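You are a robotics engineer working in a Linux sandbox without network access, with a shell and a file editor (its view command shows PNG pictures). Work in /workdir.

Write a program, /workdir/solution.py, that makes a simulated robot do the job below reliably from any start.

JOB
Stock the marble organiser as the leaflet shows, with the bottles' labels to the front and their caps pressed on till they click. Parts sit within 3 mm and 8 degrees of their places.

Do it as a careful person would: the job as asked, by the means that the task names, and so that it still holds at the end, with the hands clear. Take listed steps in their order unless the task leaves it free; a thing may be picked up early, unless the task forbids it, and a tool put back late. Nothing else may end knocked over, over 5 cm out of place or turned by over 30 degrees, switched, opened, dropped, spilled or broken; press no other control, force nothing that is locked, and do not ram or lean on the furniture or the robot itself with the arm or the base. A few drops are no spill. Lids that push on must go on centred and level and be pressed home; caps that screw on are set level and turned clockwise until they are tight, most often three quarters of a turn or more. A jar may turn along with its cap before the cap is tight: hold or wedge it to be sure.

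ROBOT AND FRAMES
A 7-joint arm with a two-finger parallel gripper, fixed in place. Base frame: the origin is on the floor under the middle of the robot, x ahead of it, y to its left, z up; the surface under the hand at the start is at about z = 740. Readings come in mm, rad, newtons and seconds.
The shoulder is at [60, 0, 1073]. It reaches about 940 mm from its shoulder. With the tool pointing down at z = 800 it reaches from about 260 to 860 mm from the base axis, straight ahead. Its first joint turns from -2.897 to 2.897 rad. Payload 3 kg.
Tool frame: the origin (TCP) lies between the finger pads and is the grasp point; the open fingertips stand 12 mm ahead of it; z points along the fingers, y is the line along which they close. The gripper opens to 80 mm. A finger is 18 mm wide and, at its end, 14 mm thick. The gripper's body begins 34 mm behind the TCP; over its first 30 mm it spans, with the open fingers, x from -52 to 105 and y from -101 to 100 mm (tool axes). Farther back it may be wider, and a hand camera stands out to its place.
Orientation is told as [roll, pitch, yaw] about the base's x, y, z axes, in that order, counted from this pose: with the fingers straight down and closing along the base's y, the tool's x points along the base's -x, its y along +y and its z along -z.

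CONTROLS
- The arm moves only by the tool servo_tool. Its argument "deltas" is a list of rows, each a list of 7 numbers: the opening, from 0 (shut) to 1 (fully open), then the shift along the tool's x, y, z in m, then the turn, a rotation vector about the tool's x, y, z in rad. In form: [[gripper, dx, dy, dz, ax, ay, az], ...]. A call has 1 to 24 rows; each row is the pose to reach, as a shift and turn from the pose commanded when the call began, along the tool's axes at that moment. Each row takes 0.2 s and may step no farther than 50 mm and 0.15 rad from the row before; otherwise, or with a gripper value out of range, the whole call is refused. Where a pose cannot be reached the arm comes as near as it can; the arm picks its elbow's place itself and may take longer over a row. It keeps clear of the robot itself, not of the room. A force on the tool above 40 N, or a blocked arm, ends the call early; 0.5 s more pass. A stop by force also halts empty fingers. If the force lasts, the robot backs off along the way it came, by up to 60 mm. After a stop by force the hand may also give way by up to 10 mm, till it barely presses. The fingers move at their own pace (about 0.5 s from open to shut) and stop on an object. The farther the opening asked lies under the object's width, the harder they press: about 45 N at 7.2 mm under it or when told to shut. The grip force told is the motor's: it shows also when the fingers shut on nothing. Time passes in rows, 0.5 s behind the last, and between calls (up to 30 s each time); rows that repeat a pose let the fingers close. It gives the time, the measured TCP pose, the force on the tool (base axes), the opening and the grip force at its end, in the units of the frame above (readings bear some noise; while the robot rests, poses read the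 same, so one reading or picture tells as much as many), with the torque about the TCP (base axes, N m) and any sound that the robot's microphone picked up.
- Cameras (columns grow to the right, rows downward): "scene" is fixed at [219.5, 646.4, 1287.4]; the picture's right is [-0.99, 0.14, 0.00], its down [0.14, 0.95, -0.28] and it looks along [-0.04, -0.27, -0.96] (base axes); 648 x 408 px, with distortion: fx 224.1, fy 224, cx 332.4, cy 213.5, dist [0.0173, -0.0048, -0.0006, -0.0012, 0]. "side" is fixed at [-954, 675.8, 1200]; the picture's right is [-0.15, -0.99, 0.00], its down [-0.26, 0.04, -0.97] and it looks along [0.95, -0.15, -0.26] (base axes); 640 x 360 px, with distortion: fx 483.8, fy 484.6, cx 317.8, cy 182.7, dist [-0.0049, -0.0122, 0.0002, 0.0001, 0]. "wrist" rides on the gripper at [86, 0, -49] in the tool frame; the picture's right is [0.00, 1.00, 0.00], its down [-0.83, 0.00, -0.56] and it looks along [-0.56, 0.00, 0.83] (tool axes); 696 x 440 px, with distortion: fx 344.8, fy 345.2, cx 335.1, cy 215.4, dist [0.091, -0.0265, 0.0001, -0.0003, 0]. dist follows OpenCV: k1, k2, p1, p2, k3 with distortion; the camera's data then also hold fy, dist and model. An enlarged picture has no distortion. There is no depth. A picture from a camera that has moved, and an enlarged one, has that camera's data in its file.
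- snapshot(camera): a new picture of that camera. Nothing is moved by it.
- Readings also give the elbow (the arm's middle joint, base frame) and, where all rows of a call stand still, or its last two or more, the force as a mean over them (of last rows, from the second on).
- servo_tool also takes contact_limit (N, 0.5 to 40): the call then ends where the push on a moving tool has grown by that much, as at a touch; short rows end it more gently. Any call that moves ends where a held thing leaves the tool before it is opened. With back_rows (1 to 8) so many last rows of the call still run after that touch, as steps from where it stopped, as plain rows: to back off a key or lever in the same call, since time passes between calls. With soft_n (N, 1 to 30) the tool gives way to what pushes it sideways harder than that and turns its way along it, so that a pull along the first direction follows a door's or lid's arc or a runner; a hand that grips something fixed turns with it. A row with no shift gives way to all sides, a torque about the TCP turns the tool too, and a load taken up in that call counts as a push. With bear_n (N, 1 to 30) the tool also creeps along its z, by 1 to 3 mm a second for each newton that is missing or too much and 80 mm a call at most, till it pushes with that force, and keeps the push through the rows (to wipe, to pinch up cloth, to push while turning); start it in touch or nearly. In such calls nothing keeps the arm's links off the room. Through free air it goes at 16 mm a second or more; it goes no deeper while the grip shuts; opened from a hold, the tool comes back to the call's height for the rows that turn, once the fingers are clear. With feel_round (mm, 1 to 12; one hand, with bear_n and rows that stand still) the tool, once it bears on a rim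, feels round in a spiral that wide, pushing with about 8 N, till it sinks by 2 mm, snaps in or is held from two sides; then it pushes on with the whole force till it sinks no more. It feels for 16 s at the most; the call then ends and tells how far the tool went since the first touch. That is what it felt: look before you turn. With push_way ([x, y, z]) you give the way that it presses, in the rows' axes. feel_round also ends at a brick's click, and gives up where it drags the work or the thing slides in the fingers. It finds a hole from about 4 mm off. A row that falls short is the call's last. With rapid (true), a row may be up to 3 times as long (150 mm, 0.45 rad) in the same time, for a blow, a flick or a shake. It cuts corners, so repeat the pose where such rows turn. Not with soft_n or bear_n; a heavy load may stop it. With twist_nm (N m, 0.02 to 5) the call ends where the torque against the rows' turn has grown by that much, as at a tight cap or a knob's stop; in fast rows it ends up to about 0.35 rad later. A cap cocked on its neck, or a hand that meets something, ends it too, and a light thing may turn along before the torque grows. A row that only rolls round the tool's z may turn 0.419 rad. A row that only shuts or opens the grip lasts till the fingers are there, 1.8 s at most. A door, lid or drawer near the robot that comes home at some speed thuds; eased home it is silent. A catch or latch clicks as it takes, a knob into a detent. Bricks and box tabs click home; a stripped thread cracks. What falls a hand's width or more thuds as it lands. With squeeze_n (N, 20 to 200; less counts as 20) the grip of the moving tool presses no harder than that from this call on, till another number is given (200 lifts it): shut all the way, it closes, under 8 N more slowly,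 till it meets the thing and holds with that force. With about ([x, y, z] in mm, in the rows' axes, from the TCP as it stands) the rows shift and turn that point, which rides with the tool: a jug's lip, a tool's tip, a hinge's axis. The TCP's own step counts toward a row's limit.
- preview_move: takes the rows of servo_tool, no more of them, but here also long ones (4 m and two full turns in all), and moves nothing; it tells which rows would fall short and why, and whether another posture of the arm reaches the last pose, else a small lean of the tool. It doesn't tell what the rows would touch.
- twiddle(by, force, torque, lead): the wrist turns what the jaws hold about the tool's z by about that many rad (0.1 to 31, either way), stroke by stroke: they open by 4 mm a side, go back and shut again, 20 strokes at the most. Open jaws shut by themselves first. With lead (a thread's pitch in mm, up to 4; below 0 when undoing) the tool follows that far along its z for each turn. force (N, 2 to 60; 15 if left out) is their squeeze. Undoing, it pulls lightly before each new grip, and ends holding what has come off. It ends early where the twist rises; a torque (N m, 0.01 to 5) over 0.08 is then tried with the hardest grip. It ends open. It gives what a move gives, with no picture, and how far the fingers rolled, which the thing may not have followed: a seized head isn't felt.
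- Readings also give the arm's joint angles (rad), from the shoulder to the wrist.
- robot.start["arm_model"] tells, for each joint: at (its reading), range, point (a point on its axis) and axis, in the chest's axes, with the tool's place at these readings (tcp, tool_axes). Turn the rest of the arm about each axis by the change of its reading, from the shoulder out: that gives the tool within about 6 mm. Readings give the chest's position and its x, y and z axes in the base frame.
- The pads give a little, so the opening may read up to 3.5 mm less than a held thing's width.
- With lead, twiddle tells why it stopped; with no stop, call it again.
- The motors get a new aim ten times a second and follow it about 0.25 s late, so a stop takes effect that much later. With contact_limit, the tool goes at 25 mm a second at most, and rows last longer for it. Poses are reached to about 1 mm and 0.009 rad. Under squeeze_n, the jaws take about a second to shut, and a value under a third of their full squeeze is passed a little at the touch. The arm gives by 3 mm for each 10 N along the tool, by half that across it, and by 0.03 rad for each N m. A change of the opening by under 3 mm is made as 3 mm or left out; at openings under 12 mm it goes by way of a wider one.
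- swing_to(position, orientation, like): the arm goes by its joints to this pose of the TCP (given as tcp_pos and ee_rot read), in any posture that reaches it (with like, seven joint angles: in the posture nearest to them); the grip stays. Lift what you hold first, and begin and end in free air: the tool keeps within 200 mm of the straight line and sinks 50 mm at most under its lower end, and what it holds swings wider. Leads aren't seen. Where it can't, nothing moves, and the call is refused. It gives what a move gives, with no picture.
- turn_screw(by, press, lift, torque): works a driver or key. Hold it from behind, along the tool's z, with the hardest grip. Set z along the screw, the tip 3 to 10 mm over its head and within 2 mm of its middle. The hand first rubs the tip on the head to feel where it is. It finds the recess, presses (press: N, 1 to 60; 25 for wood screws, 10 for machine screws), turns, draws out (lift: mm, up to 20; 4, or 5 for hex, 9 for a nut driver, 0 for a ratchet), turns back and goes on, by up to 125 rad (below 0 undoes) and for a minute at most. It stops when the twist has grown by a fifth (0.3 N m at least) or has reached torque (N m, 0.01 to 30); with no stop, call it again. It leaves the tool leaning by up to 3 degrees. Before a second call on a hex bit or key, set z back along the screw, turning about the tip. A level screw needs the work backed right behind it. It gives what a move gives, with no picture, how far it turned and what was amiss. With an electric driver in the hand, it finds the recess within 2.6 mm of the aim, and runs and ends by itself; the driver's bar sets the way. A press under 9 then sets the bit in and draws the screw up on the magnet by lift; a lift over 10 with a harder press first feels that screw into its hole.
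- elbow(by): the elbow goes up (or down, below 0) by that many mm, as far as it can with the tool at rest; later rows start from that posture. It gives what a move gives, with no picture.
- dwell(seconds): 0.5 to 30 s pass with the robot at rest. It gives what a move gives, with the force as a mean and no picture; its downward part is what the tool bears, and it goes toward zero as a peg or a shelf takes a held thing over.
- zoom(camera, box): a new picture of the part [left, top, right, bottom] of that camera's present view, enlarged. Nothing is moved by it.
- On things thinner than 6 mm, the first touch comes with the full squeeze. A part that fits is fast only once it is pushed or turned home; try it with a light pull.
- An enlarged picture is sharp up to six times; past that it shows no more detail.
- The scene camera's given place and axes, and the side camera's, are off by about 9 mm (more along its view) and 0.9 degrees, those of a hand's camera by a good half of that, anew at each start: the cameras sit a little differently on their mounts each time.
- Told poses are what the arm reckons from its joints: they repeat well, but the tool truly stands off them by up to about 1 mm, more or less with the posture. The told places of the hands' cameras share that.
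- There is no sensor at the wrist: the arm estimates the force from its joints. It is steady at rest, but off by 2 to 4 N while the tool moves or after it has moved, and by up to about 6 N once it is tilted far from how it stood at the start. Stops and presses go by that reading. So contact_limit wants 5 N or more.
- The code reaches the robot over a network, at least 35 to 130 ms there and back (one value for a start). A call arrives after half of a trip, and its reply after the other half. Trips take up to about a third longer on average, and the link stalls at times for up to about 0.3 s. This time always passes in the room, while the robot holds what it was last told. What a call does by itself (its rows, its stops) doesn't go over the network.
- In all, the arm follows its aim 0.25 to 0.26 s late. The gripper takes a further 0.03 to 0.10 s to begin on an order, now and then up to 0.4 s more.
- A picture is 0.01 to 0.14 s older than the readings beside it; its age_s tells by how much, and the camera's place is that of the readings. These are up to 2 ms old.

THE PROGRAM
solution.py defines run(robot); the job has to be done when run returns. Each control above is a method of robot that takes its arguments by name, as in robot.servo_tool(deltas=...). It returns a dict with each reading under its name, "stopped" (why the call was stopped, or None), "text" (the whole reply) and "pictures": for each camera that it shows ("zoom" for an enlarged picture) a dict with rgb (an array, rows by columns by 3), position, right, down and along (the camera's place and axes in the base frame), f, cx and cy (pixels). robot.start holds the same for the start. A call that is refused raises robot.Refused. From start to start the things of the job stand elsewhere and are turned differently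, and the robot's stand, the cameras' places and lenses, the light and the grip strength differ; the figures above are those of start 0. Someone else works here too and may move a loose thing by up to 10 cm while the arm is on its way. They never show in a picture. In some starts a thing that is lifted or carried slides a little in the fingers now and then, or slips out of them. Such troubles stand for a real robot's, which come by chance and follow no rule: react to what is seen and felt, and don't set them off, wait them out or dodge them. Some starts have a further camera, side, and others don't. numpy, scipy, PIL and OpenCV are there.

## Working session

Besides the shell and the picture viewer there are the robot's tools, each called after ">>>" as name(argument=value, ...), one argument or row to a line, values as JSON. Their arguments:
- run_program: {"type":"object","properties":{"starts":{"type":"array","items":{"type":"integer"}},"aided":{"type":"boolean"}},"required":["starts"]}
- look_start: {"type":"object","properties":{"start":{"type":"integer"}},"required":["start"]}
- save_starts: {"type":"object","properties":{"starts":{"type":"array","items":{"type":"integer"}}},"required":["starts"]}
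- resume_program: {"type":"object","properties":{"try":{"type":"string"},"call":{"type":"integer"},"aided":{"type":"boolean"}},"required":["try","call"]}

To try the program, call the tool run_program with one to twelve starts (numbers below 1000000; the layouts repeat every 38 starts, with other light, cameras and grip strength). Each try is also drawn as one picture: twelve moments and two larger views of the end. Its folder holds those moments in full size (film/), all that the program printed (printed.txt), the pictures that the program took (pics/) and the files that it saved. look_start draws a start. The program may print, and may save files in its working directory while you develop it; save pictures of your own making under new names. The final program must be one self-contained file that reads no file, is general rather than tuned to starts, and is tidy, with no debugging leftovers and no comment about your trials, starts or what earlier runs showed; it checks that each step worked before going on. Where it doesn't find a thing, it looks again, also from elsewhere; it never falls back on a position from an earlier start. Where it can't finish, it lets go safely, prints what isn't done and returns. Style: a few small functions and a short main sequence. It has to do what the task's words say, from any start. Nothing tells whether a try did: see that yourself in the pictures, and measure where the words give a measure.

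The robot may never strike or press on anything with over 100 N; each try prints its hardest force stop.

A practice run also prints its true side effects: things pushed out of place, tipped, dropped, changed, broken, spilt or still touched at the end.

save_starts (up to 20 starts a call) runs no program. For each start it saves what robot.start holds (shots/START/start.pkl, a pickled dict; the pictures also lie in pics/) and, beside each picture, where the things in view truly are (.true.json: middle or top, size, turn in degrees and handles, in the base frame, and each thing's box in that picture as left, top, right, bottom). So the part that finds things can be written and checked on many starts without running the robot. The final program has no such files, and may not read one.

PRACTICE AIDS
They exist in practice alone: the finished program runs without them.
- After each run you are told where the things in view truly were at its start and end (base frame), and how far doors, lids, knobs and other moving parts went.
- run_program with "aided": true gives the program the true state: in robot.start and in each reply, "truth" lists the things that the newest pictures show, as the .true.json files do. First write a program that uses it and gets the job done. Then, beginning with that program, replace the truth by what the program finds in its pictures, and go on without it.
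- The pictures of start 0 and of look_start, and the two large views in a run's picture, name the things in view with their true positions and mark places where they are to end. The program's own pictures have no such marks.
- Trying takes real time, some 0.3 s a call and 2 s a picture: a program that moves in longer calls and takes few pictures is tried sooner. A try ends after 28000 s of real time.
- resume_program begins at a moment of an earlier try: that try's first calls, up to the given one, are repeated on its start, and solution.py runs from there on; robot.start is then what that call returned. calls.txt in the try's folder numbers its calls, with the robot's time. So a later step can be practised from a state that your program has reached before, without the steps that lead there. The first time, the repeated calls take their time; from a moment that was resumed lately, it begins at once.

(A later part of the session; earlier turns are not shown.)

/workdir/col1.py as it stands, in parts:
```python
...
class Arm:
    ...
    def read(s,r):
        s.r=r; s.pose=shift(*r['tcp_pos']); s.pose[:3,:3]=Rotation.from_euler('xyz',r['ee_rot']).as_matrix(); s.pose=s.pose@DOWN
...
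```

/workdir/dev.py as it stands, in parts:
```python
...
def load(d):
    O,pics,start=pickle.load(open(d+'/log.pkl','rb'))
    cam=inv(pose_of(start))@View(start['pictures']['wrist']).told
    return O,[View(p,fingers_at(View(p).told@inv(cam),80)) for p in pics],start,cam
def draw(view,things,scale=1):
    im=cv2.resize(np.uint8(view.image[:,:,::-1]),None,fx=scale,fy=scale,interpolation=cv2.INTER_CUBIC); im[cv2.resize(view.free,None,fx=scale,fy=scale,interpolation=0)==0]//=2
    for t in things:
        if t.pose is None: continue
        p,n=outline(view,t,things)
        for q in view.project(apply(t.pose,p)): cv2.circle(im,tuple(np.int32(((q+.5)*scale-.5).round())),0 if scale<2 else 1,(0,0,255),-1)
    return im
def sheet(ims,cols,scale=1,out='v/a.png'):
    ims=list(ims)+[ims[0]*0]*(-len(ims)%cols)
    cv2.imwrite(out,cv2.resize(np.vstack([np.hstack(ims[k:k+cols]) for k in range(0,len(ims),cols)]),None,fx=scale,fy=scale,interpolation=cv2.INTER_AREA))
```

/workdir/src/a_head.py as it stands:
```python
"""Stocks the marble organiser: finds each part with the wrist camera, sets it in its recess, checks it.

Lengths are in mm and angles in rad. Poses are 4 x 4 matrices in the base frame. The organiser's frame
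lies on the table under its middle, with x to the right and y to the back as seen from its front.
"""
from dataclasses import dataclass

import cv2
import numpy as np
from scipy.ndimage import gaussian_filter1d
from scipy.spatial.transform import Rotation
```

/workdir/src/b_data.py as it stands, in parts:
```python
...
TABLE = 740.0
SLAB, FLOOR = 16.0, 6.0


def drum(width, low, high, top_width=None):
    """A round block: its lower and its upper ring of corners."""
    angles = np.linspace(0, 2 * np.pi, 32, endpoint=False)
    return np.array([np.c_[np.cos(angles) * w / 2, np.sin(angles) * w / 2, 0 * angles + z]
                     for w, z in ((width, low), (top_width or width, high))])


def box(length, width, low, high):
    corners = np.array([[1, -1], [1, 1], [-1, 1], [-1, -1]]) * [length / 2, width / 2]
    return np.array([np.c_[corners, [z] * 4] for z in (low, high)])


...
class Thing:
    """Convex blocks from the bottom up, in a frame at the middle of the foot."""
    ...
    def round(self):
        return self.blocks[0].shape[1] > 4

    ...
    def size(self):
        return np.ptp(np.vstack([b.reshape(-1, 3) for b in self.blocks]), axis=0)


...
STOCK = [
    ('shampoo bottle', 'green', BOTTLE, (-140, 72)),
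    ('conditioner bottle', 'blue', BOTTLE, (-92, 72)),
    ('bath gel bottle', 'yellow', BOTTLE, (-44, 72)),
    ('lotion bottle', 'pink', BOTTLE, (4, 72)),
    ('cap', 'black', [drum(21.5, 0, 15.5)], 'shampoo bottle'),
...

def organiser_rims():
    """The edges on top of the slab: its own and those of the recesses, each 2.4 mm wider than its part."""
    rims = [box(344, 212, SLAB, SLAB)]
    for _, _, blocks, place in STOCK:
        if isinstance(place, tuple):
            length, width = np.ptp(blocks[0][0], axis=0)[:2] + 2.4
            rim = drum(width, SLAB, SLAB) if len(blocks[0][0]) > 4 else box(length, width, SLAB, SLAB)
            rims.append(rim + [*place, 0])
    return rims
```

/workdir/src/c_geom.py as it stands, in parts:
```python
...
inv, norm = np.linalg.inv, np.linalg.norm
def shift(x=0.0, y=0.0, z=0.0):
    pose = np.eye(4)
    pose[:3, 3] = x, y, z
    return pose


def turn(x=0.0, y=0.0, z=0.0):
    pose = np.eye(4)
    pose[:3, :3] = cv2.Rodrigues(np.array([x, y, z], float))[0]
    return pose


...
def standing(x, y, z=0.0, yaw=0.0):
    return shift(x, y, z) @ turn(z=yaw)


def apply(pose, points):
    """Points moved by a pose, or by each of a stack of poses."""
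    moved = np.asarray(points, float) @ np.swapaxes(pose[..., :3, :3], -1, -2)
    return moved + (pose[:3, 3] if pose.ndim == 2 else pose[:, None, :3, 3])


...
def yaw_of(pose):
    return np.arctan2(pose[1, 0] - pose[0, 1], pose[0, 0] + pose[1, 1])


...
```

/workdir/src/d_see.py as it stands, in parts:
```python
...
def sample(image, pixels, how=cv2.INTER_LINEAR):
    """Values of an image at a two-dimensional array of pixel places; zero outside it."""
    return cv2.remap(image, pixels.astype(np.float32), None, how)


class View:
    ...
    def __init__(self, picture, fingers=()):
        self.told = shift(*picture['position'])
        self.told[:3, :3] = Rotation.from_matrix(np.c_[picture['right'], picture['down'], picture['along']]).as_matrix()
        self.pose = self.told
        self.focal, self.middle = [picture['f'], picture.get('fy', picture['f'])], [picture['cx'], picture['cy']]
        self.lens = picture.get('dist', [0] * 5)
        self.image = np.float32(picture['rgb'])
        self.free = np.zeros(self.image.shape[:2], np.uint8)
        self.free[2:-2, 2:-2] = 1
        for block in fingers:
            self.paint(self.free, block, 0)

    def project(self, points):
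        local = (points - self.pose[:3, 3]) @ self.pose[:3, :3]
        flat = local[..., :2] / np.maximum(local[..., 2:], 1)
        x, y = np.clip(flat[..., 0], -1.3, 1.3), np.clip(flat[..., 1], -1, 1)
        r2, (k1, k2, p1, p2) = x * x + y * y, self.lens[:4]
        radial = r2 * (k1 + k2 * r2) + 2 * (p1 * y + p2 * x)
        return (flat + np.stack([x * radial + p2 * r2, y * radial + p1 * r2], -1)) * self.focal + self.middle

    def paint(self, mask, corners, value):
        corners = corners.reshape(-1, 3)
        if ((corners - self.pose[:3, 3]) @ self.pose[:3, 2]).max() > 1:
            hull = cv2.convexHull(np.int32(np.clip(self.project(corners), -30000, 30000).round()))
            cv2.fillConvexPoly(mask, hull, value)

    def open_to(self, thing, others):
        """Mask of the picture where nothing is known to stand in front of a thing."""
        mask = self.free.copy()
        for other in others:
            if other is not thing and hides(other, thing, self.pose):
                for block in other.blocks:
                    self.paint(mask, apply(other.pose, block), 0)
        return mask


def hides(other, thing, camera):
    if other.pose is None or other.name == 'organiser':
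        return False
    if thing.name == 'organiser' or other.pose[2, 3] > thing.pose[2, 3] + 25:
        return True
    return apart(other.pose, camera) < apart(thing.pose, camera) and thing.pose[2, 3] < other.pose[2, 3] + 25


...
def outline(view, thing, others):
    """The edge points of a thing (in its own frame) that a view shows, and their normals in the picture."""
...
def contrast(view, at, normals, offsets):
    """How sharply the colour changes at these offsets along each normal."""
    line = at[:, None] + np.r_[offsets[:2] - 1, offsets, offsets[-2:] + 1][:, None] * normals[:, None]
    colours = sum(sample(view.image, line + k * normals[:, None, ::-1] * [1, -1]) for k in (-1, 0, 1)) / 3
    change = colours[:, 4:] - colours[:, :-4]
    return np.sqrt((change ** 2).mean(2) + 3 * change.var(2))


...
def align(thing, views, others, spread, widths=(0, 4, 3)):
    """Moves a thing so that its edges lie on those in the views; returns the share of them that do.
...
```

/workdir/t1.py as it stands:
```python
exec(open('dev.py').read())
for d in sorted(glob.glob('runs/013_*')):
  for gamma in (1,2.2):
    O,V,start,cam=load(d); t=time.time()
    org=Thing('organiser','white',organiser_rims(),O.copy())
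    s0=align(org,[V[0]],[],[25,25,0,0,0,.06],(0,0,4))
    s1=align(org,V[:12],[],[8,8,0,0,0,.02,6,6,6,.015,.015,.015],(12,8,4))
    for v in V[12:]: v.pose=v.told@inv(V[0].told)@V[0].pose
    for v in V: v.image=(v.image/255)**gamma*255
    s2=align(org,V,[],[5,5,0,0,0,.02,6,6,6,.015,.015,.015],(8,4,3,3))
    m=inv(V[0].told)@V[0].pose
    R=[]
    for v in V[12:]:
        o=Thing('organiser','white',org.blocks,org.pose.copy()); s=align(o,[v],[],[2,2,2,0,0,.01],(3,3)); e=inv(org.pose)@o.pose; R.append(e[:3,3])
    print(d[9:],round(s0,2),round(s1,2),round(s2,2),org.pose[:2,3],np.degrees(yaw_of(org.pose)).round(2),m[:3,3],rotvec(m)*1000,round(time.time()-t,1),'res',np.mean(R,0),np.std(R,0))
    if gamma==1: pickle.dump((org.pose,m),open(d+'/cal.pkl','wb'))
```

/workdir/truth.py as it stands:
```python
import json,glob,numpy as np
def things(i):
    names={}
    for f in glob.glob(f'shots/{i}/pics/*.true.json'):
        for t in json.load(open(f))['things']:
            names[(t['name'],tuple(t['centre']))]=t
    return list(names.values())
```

```bash
cd /workdir && python3 - <<'EOF'
s=open('src/d_see.py').read()
s=s.replace("self.image = np.float32(picture['rgb'])","self.image = np.float32(picture['rgb'] / 255) ** 2.2")
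s=s.replace("""    change = colours[:, 4:] - colours[:, :-4]
""","""    level = uniform_filter1d(colours.mean(2, keepdims=True), 31, axis=1)[:, 2:-2]
    change = 110 * (colours[:, 4:] - colours[:, :-4]) / np.sqrt(level + 0.005)
""")
open('src/d_see.py','w').write(s)
s=open('src/a_head.py').read().replace("import gaussian_filter1d","import gaussian_filter1d, uniform_filter1d"); open('src/a_head.py','w').write(s)
s=open('dev.py').read().replace("np.uint8(view.image[:,:,::-1])","np.uint8(view.image[:,:,::-1]**(1/2.2)*255)")
s+='''
KEY={'shampoo':0,'conditioner':1,'gel':2,'lotion':3,'cap':4,'glass':8,'dental':10,'comb':11,'shower':12,'sewing':13,'card':14,'cotton':15,'salts':16,'bamboo':17,'cork':18}
def true_things(i):
    out={}
    for t in things(i%38):
        w=t['name'].split(); k=[KEY[x] for x in w if x in KEY][0]
        if k in out: k+=1
        out[k]=Thing(*STOCK[k][:3],standing(*t['centre'][:2],TABLE+4*(k==14),np.radians(t['yaw'])))
    return out
def calibrated(d):
    O,V,start,cam=load(d); pose,m=pickle.load(open(d+'/cal.pkl','rb'))
    for v in V: v.pose=v.told@m
    return Thing('organiser','white',organiser_rims(),pose),V,int(d.split('start')[1])
'''
open('dev.py','w').write(s)
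s=open('t1.py').read().replace("for gamma in (1,2.2)","for gamma in (1,)").replace("    for v in V: v.image=(v.image/255)**gamma*255\n",""); open('t1.py','w').write(s)
EOF
python3 t1.py >/dev/null; cat > t2.py <<'EOF'
exec(open('dev.py').read())
import matplotlib; matplotlib.use('Agg'); import matplotlib.pyplot as plt
S={};E={}
for d in sorted(glob.glob('runs/013_*')):
    org,V,i=calibrated(d); T=true_things(i); L=list(T.values())
    g=np.dstack(np.meshgrid(np.arange(-550,550,20),np.arange(-190,300,20),0.)).reshape(-1,3); g=apply(org.pose,g)[:,None]
    c=np.vstack([sample(v.image,v.project(g))[sample(v.free,v.project(g),0)>0] for v in V[:12]]); grey=np.median(c,0); print(i,(grey**(1/2.2)*255).round())
    S.setdefault('table',[]).append(c[::20]/grey)
    for k,t in T.items():
        p0=t.pose.copy(); s=align(t,V[:12],L+[org],[4,4,0,0,0,0 if t.round else .1]); e=inv(p0)@t.pose
        E.setdefault(t.name,[]).append([*(t.pose-p0)[:2,3],np.degrees(yaw_of(e)),s])
        for v in V[:12]:
            m=v.free*0
            for b in t.blocks: v.paint(m,apply(t.pose,b),1)
            m=cv2.erode(m&v.open_to(t,L),np.ones((3,3))); c=cv2.blur(v.image,(3,3))[m>0]/grey
            S.setdefault(t.name,[]).append(c[np.random.rand(len(c))<60/max(1,len(c))*0.3])
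for k,e in E.items(): e=np.array(e); print(k.ljust(20),'max',abs(e[:,:3]).max(0),'sd',e[:,:3].std(0),'support',e[:,3].min().round(2),e[:,3].mean().round(2))
f,ax=plt.subplots(1,3,figsize=(22,9))
col=dict(zip(S,['0.6','lime','deepskyblue','gold','pink','k','purple','saddlebrown','teal','g','navy','tan','orangered','olive','c','r']))
for k,c in S.items():
    c=np.log(np.vstack(c)+.02)/2.2; a=c[:,0]-c[:,1]; b=c[:,1]-c[:,2]; l=c.mean(1)
    ax[0].plot(a,b,'.',ms=2,color=col[k],label=k); ax[1].plot(np.degrees(np.arctan2(b,a))[np.hypot(a,b)>.12],l[np.hypot(a,b)>.12],'.',ms=2,color=col[k])
    m=np.hypot(a,b)<.2; ax[2].plot((b-a)[m],l[m],'.',ms=2,color=col[k])
ax[0].legend(markerscale=8); [x.grid() for x in ax]; plt.tight_layout(); plt.savefig('v/a.png',dpi=85)
EOF
python3 t2.py
```

```text
Traceback (most recent call last):
  File "/workdir/t2.py", line 2, in <module>
    import matplotlib; matplotlib.use('Agg'); import matplotlib.pyplot as plt
    ^^^^^^^^^^^^^^^^^
ModuleNotFoundError: No module named 'matplotlib'
```

```bash
cd /workdir && python3 - <<'EOF'
s=open('t2.py').read().replace("import matplotlib; matplotlib.use('Agg'); import matplotlib.pyplot as plt\n","")
s=s[:s.index("f,ax=")]+'''
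from PIL import ImageColor
col=dict(zip(S,['gray','lime','deepskyblue','gold','hotpink','black','purple','saddlebrown','teal','green','navy','tan','orangered','olive','cyan','red']))
def panel(pts,xr,yr,dx,dy):
    im=np.full((750,640,3),255,np.uint8); f=lambda x,y:np.int32(np.c_[(x-xr[0])/(xr[1]-xr[0])*640,750-(y-yr[0])/(yr[1]-yr[0])*750])
    for x in np.arange(xr[0],xr[1],dx): p=f(x,0)[0,0]; im[:,p]=220; cv2.putText(im,'%.3g'%round(x,3),(p,745),0,.4,(0,0,0))
    for y in np.arange(yr[0]+dy,yr[1],dy): p=f(0,y)[0,1]; im[p]=220; cv2.putText(im,'%.3g'%round(y,3),(0,p),0,.4,(0,0,0))
    for k,x,y in pts:
        for q in f(x,y): cv2.circle(im,tuple(q),1,ImageColor.getrgb(col[k])[::-1],-1)
    return im
A,B,C=[],[],[]
for k,c in S.items():
    c=np.log(np.vstack(c)+.02)/2.2; c=c[np.random.rand(len(c))<600/len(c)]; a=c[:,0]-c[:,1]; b=c[:,1]-c[:,2]; l=c.mean(1); m=np.hypot(a,b)>.15
    A.append((k,a,b)); B.append((k,np.degrees(np.arctan2(b,a))[m],l[m])); C.append((k,(b-a)[~m],l[~m]))
sheet([panel(A,(-1,1),(-.8,1.4),.2,.2),panel(B,(-180,180),(-1.4,1),20,.2),panel(C,(-.2,.3),(-1.4,1),.05,.2)],3); print(col)
'''
open('t2.py','w').write(s)
EOF
python3 t2.py
```

```text
0 [121. 150. 170.]
11 [130. 127. 121.]
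15 [107. 110. 116.]
17 [103. 110. 114.]
22 [110. 112. 110.]
26 [108. 111. 109.]
35 [115. 115. 113.]
4 [113. 111. 111.]
shampoo bottle       max [2.44 2.32 0.  ] sd [1.75 1.15 0.  ] support 0.8 0.83
conditioner bottle   max [2.69 1.94 0.  ] sd [1.92 0.94 0.  ] support 0.79 0.83
bath gel bottle      max [1.95 2.22 0.  ] sd [1.49 1.14 0.  ] support 0.89 0.93
lotion bottle        max [2.38 2.6  0.  ] sd [1.7  1.22 0.  ] support 0.82 0.9
dental kit           max [2.78 2.65 0.68] sd [1.57 1.38 0.36] support 0.72 0.79
comb                 max [2.95 2.45 0.42] sd [1.6  1.14 0.18] support 0.77 0.86
shower cap           max [2.39 2.62 0.78] sd [1.47 1.19 0.31] support 0.81 0.89
sewing kit           max [3.14 2.03 0.45] sd [1.72 0.93 0.25] support 0.78 0.87
glass                max [3.38 2.9  0.  ] sd [1.62 1.3  0.  ] support 0.62 0.7
cotton pad jar       max [2.52 2.37 0.  ] sd [1.52 1.07 0.  ] support 0.69 0.72
bamboo lid           max [2.73 2.43 0.  ] sd [1.76 1.31 0.  ] support 0.85 0.88
bath salts jar       max [3.44 2.21 0.  ] sd [1.67 1.1  0.  ] support 0.83 0.88
cork                 max [3.74 2.07 0.  ] sd [1.59 1.4  0.  ] support 0.59 0.65
card                 max [3.08 1.99 0.46] sd [1.63 1.05 0.19] support 0.58 0.6
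cap                  max [3.27 1.76 0.  ] sd [2.07 0.99 0.  ] support 0.75 0.88
{'table': 'gray', 'shampoo bottle': 'lime', 'conditioner bottle': 'deepskyblue', 'bath gel bottle': 'gold', 'lotion bottle': 'hotpink', 'dental kit': 'black', 'comb': 'purple', 'shower cap': 'saddlebrown', 'sewing kit': 'teal', 'glass': 'green', 'cotton pad jar': 'navy', 'bamboo lid': 'tan', 'bath salts jar': 'orangered', 'cork': 'olive', 'card': 'cyan', 'cap': 'red'}
```

View /workdir/v/a.png

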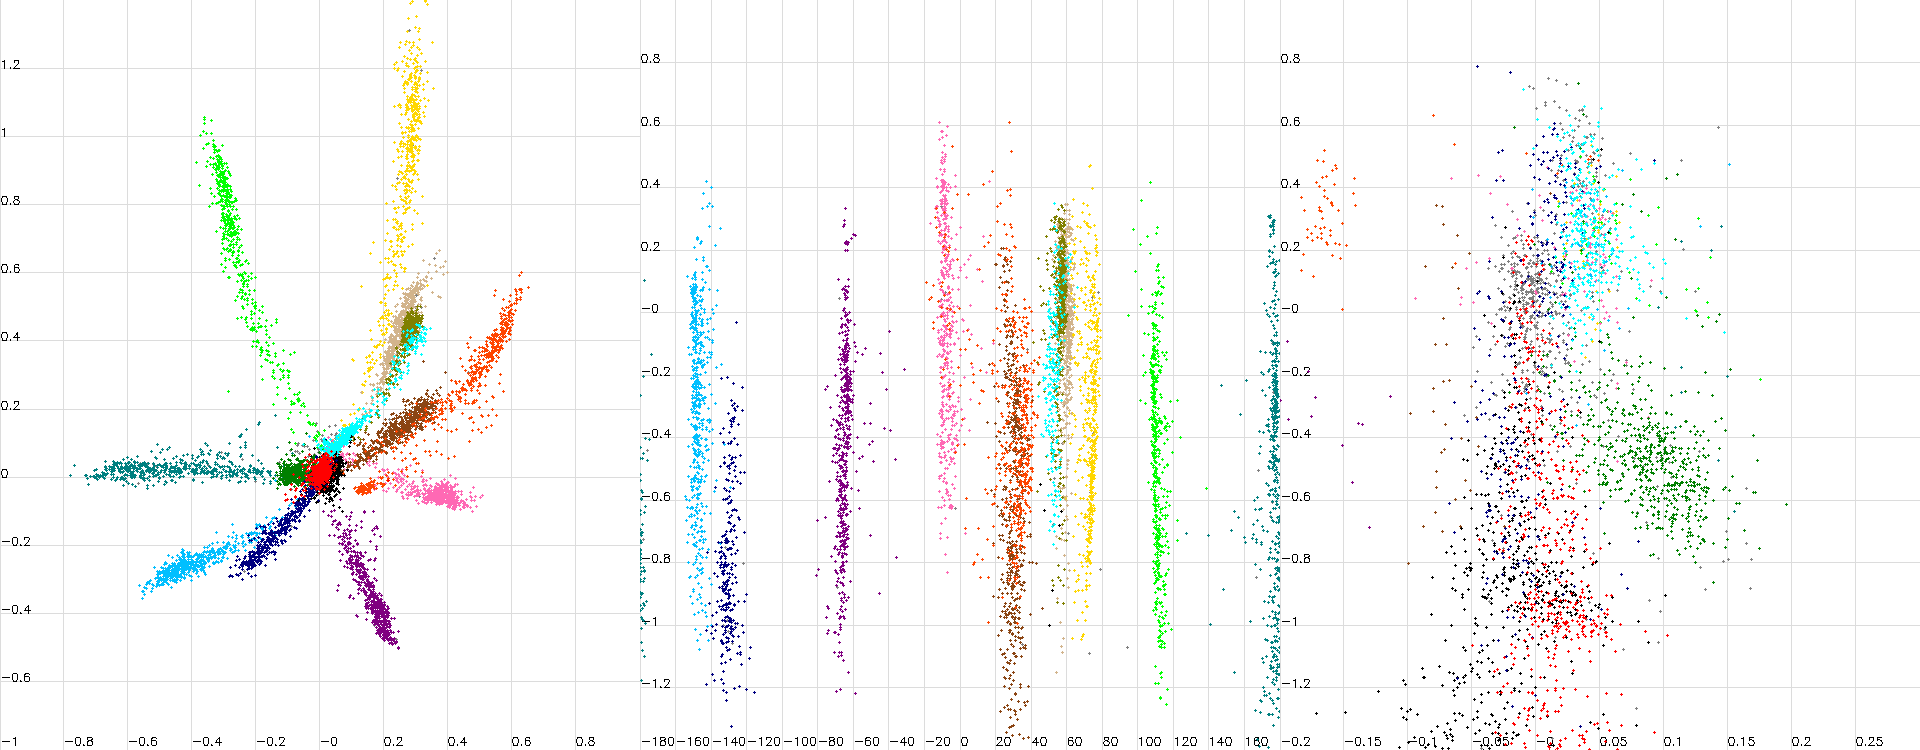

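```bash
cd /workdir && python3 - <<'EOF'
s=open('src/b_data.py').read()
s=s.replace('''SLAB, FLOOR = 16.0, 6.0
''','''SLAB, FLOOR = 16.0, 6.0

# Ranges of hue (degrees), saturation and brightness, the last two as logarithms against the table's grey.
COLOURS = {
    'green': (95, 135, 0.22, 9, -9, 9), 'yellow': (67, 90, 0.40, 9, -9, 9), 'wood': (47, 67, 0.28, 0.9, -9, 9),
    'orange': (15, 47, 0.48, 9, -9, 9), 'brown': (12, 44, 0.13, 0.48, -9, 0.1), 'pink': (-25, 8, 0.23, 9, -9, 9),
    'purple': (-90, -40, 0.14, 9, -9, 9), 'navy': (-140, -110, 0.11, 9, -9, 0), 'blue': (-168, -140, 0.25, 9, -9, 9),
    'teal': (160, 192, 0.19, 9, -9, 9), 'smoke': (135, 210, 0.04, 0.19, -0.9, 0.1),
    'white': (30, 90, 0.05, 0.28, -0.25, 9), 'black': (0, 360, 0, 0.12, -9, -0.55)}
''')
s=s.replace('''

def organiser_rims''','''
STAND = [box(84, 26, 0, 16)]
LEAFLET = [np.array([box(405, 300, 0, 0)[0] + [0, 150, 0], box(405, 4, 270, 270)[0] + [0, 190, 0]])]


def organiser_rims''')
open('src/b_data.py','w').write(s)
s=open('src/d_see.py').read()
s=s.replace('''    def open_to(self''','''    def name_colours(self, grey):
        """Gives each pixel the number of its colour in COLOURS, counted from 1."""
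        r, g, b = np.moveaxis(np.log(cv2.blur(self.image, (3, 3)) / grey + 0.02) / 2.2, 2, 0)
        hue, strength, light = np.degrees(np.arctan2(g - b, r - g)), np.hypot(r - g, g - b), (r + g + b) / 3
        self.colours = np.zeros_like(self.free)
        for number, (h0, h1, s0, s1, l0, l1) in enumerate(COLOURS.values(), 1):
            within = ((hue - h0) % 360 <= h1 - h0) & (s0 <= strength) & (strength < s1) & (l0 < light) & (light < l1)
            self.colours[within] = number

    def shows(self, colour):
        return np.uint8(self.colours == 1 + list(COLOURS).index(colour))

    def covered(self, things):
        mask = np.zeros_like(self.free)
        for thing in things:
            for block in thing.blocks if thing.pose is not None else ():
                self.paint(mask, apply(thing.pose, block), 1)
        return mask

    def open_to(self''')
s=s.replace('''        mask = self.free.copy()
        for other in others:
            if other is not thing and hides(other, thing, self.pose):
                for block in other.blocks:
                    self.paint(mask, apply(other.pose, block), 0)
        return mask
''','''        return self.free & ~self.covered(o for o in others if o is not thing and hides(o, thing, self.pose))
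''')
s+='''

def colour_share(thing, views, others):
    """The share of a thing's visible face that has its colour, and how many pixels of it are visible."""
    hits = total = 0
    for view in views:
        mask = view.covered([thing]) & view.open_to(thing, others)
        hits, total = hits + np.count_nonzero(mask & view.shows(thing.colour)), total + np.count_nonzero(mask)
    return hits / (total + 1), total


CELL = 3.0
GRID = np.dstack(np.meshgrid(np.arange(-700, 700, CELL), np.arange(-230, 520, CELL), 0.0))


def colour_map(thing, heights, views, others, frame):
    """For each cell of GRID: how well the views agree that the space over it has the thing's colour."""
    votes, voters = np.zeros((2, len(heights), *GRID.shape[:2]), np.float32)
    for view in views:
        unexplained = view.free & ~view.covered(o for o in others if o is not thing and o.colour == thing.colour)
        marks = cv2.merge([view.shows(thing.colour) & unexplained, unexplained])
        for k, height in enumerate(heights):
            pixels = view.project(apply(frame, GRID[::4, ::4] + [1.5 * CELL, 1.5 * CELL, height]))
            pixels = cv2.resize(np.float32(pixels), None, fx=4, fy=4)[:GRID.shape[0], :GRID.shape[1]]
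            seen = sample(marks, pixels, cv2.INTER_NEAREST)
            votes[k] += seen[..., 0]
            voters[k] += seen[..., 1]
    return ((votes / (voters + 0.5)) ** 2).mean(0)


def footprint_kernel(corners):
    """A kernel that rewards colour within a footprint and punishes it in a band around."""
    half = int(abs(corners).max() / CELL) + 5
    inside = np.zeros((2 * half + 1,) * 2, np.uint8)
    cv2.fillConvexPoly(inside, cv2.convexHull(np.int32((corners / CELL + half).round())), 1)
    band = cv2.dilate(inside, np.ones((9, 9))) - cv2.dilate(inside, np.ones((3, 3)))
    return np.float32(inside / inside.sum() - 0.7 * band / band.sum())


def candidates(thing, body, turns, views, others, frame):
    """The three likeliest poses on the table for a thing with this main block."""
    heights = np.interp([0.2, 0.5, 0.8], [0, 1], [body[..., 2].min(), body[..., 2].max()])
    agreement = colour_map(thing, heights, views, others, frame)
    scores = np.array([cv2.filter2D(agreement, -1, footprint_kernel(apply(turn(z=yaw), body.reshape(-1, 3))[:, :2]))
                       for yaw in turns])
    for _ in range(3):
        k, row, column = np.unravel_index(scores.argmax(), scores.shape)
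        yield frame @ standing(*GRID[row, column], turns[k]), scores.max()
        scores[:, norm(GRID - GRID[row, column], axis=2) < 25] = -1
'''
open('src/d_see.py','w').write(s)
s=open('dev.py').read()
s=s.replace("    return Thing('organiser','white',organiser_rims(),pose),V","""    g=apply(pose,GRID[10:170:6,50:-50:6].reshape(-1,3))[:,None]
    grey=np.median(np.vstack([sample(v.image,v.project(g))[sample(v.free,v.project(g),0)>0] for v in V[:12]]),0)
    for v in V: v.name_colours(grey)
    return Thing('organiser','white',organiser_rims(),pose),V""")
open('dev.py','w').write(s)
EOF
cat > t3.py <<'EOF'
exec(open('dev.py').read())
R={};ims=[]
for d in sorted(glob.glob('runs/013_*')):
    org,V,i=calibrated(d); T=true_things(i); V=V[:12]; t0=time.time()
    parts=[Thing(*s[:3]) for s in STOCK]; leaf=Thing('leaflet','white',LEAFLET); stand=Thing('stand','wood',STAND); known=[org,leaf,stand]+parts
    for t in [leaf,stand]+sorted(parts,key=lambda p:-p.size[:2].prod()):
        if t.name=='card': t.pose=stand.pose@shift(z=4); align(t,V,known,[4,4,0,0,0,.1]); continue
        body,turns=(box(405,60,5,40)+[0,45,0],np.radians(np.arange(-40,41,4))) if t is leaf else (t.blocks[0],[0] if t.round else np.radians(np.arange(0,180,6)))
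        res=[]
        for pose,sc in candidates(t,body,turns,V,known,org.pose):
            t.pose=pose; s=align(t,V,known,[20,20,0,0,0,.1] if t is leaf else [6,6,0,0,0,0 if t.round else .12]); res.append((t.pose,sc,s,colour_share(t,V,known)[0]))
        t.pose=res[0][0]; R.setdefault(t.name,[]).append([r[1:] for r in res])
    E=np.array([min(((p.pose-t.pose)[:2,3] for p in parts if p.name==t.name),key=norm) for t in T.values()]); m=np.median(E,0)
    print(i,'offset',m,'max dev',norm(E-m,axis=1).max().round(2),list(T.values())[norm(E-m,axis=1).argmax()].name,'leaflet',(inv(org.pose)@leaf.pose)[:2,3],round(time.time()-t0))
    pickle.dump([(t.name,t.pose) for t in known],open(d+'/found.pkl','wb'))
    if i in (4,35,17): ims+=[draw(V[k],known) for k in (0,5,7,9)]
for k,r in R.items(): r=np.array(r); print(k.ljust(20),'first: min',r[:,0].min(0),'mean',r[:,0].mean(0),' others max',r[:,1:].max((0,1)))
sheet(ims,4,.7)
EOF
python3 t3.py
```

```text
0 offset [2.48 0.41] max dev 339.04 cork leaflet [ 43.53 266.1 ] 7
11 offset [-1.1   1.36] max dev 341.04 cap leaflet [ 34.1  294.82] 7
15 offset [ 1.57 -2.01] max dev 1.46 card leaflet [-20.67 218.54] 8
17 offset [1.04 0.97] max dev 1.85 comb leaflet [ 62.04 269.65] 8
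22 offset [-0.81  1.36] max dev 250.61 cap leaflet [ 19.74 271.56] 8
26 offset [-1.77  1.64] max dev 176.65 cap leaflet [-65.64 267.75] 8
35 offset [-1.49  0.53] max dev 92.59 cap leaflet [-15.44 233.13] 8
4 offset [-1.9   1.02] max dev 204.17 cap leaflet [ 36.07 246.96] 8
leaflet              first: min [0.25 0.3  0.71] mean [0.32 0.43 0.79]  others max [0.33 0.56 0.83]
stand                first: min [0.41 0.23 0.48] mean [0.53 0.61 0.6 ]  others max [0.43 0.67 0.68]
dental kit           first: min [0.28 0.41 0.66] mean [0.47 0.75 0.77]  others max [0.46 0.62 0.8 ]
glass                first: min [0.16 0.62 0.36] mean [0.29 0.7  0.56]  others max [0.28 0.84 0.64]
cotton pad jar       first: min [0.2  0.68 0.37] mean [0.25 0.72 0.47]  others max [0.19 0.27 0.39]
bamboo lid           first: min [0.58 0.33 0.73] mean [0.72 0.81 0.91]  others max [0.59 0.43 0.81]
comb                 first: min [0.56 0.77 0.91] mean [0.65 0.86 0.94]  others max [0.62 0.74 0.88]
bath salts jar       first: min [0.23 0.84 0.36] mean [0.32 0.87 0.51]  others max [0.19 0.29 0.42]
cork                 first: min [0.32 0.43 0.46] mean [0.67 0.62 0.85]  others max [0.22 0.44 0.92]
sewing kit           first: min [0.51 0.8  0.78] mean [0.64 0.87 0.85]  others max [0.41 0.52 0.69]
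shower cap           first: min [0.49 0.82 0.72] mean [0.63 0.89 0.82]  others max [0.36 0.42 0.64]
shampoo bottle       first: min [0.41 0.79 0.77] mean [0.51 0.83 0.83]  others max [0.11 0.32 0.54]
conditioner bottle   first: min [0.35 0.79 0.68] mean [0.48 0.83 0.75]  others max [0.13 0.49 0.45]
bath gel bottle      first: min [0.21 0.88 0.51] mean [0.43 0.92 0.72]  others max [0.12 0.39 0.56]
lotion bottle        first: min [0.3  0.82 0.63] mean [0.35 0.9  0.69]  others max [0.16 0.36 0.58]
cap                  first: min [0.3  0.11 0.47] mean [0.41 0.48 0.73]  others max [0.45 0.93 0.99]
```

View /workdir/v/a.png

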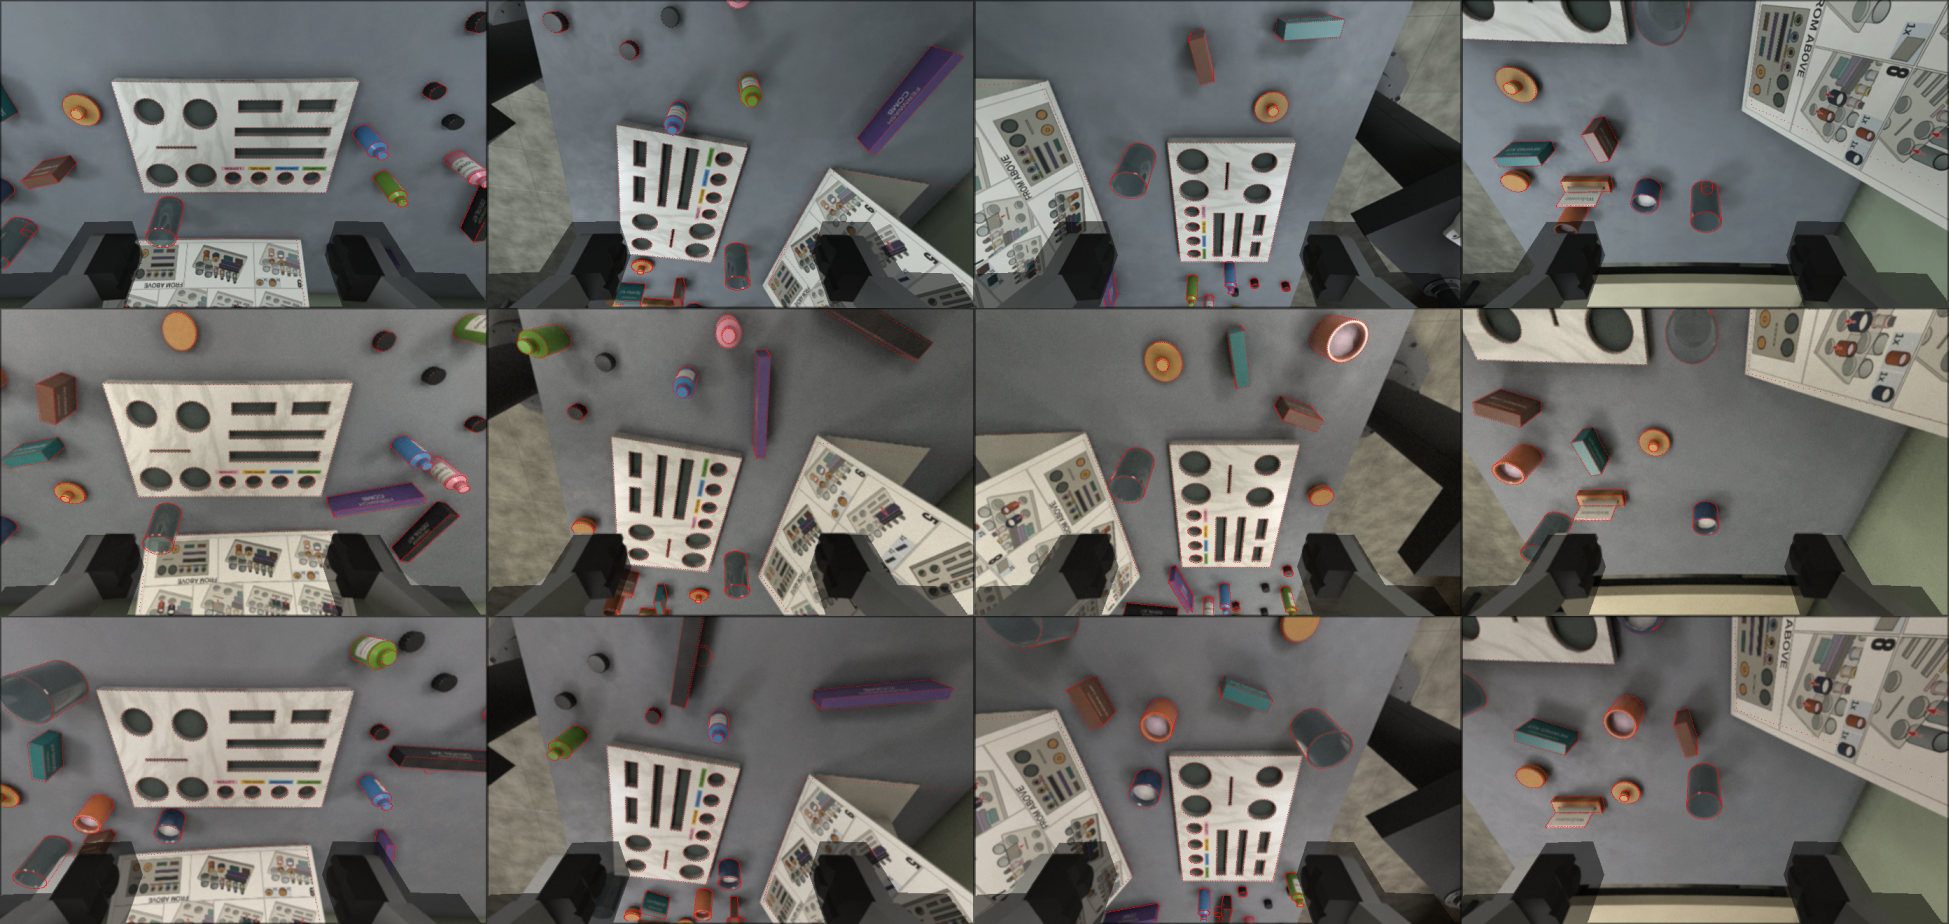

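```bash
cd /workdir && cat > t4.py <<'EOF'
exec(open('dev.py').read())
D=[]
for d in sorted(glob.glob('runs/013_*'))[:7]:
    org,V,i=calibrated(d); T=true_things(i); L=list(T.values())+[org]
    for t in T.values(): align(t,V[:12],L,[4,4,0,0,0,0 if t.round else .1])
    T['stand']=Thing('stand','wood',STAND,T[14].pose@shift(z=-4)); T['leaf']=Thing('leaflet','white',LEAFLET,dict(pickle.load(open(d+'/found.pkl','rb')))['leaflet'])
    for v in V: v.image=v.image.astype(np.float16)
    D.append((V[:12],T,L))
def fit(keys,make,x,steps,realign=None,others=True):
    x=np.array(x,float)
    def score(x):
        tot=[]
        for V,T,L in D:
            for k in keys:
                t=T[k]; t.blocks=make(*x)
                for v in V:
                    p,n=outline(v,t,L if others else [])
                    if len(p)>8:
                        s=contrast(v,v.project(apply(t.pose,p)),n,np.arange(-3,3.1,.5))[:,6]; tot.append(s/(s+25))
        return np.concatenate(tot).mean()
    for V,T,L in D:
        for v in V: v.image=np.float32(v.image)
    for sc in (2,1,.5):
        for j in range(len(x)):
            c=[x+np.eye(len(x))[j]*steps[j]*sc*k for k in (-2,-1,0,1,2)]; x=max(c,key=score)
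        score(x)
        if realign:
            for V,T,L in D:
                for k in keys: align(T[k],V,L,realign)
    print(keys,x,round(score(x),3),flush=True)
fit([0,2],lambda d,h,h2,dn,h3:[drum(d,0,h),drum(d,h,h2,dn+1),drum(dn,h2,h3)],[28,51,57,14,67],[.4,1,1,.5,.5])
fit([4],lambda d,h:[drum(d,0,h)],[21.5,15.5],[.4,.5])
fit([8,9],lambda d,h,d2,z:[drum(d,z,h,d2)],[54,78,54,0],[.5,.5,.5,.5])
fit([15],lambda d,h,z:[drum(d,z,h)],[50,44,0],[.5,.5,.5])
fit([16],lambda d,h,z:[drum(d,z,h)],[42,54,0],[.5,.5,.5])
fit([17],lambda d,a,b,k,h:[drum(d,a,b),drum(k,b,h)],[50,7,11,15,24.5],[.4,1,1,.5,.5])
fit([18],lambda d,a,b,d2:[drum(d,a,b,d2)],[41,11,20,41],[.5,1,.5,.5])
fit(['stand'],lambda l,w,h:[box(l,w,0,h)],[84,26,16],[1.5,1.5,1])
fit([14],lambda l,w,h,z:[box(l,w,z,h)],[64,3,56,12],[.5,.4,.5,1])
fit(['leaf'],lambda w,s,z:[np.array([box(w,300,z,z)[0]+[0,150,0],box(w,4,270,270)[0]+[0,s,0]])],[405,190,2],[3,8,1.5],[20,20,0,0,0,.05])
EOF
time python3 t4.py
```

```text
[0, 2] [28.2  51.5  54.5  13.   65.75] 0.536
[4] [21.9 14. ] 0.527
[8, 9] [53.75 76.25 54.   -0.5 ] 0.368
[15] [49.25 42.5  -0.75] 0.449
[16] [41.75 52.25  0.25] 0.578
[17] [49.6  9.   9.5 15.  22. ] 0.617
[18] [40.5  7.5 19.  40. ] 0.547
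['stand'] [84.75 31.25 14.  ] 0.465
[14] [62.75  2.   56.5   9.  ] 0.553
['leaf'] [405.  166.    3.5] 0.509
real	1m38.440s
user	1m50.441s
sys	0m0.664s
```

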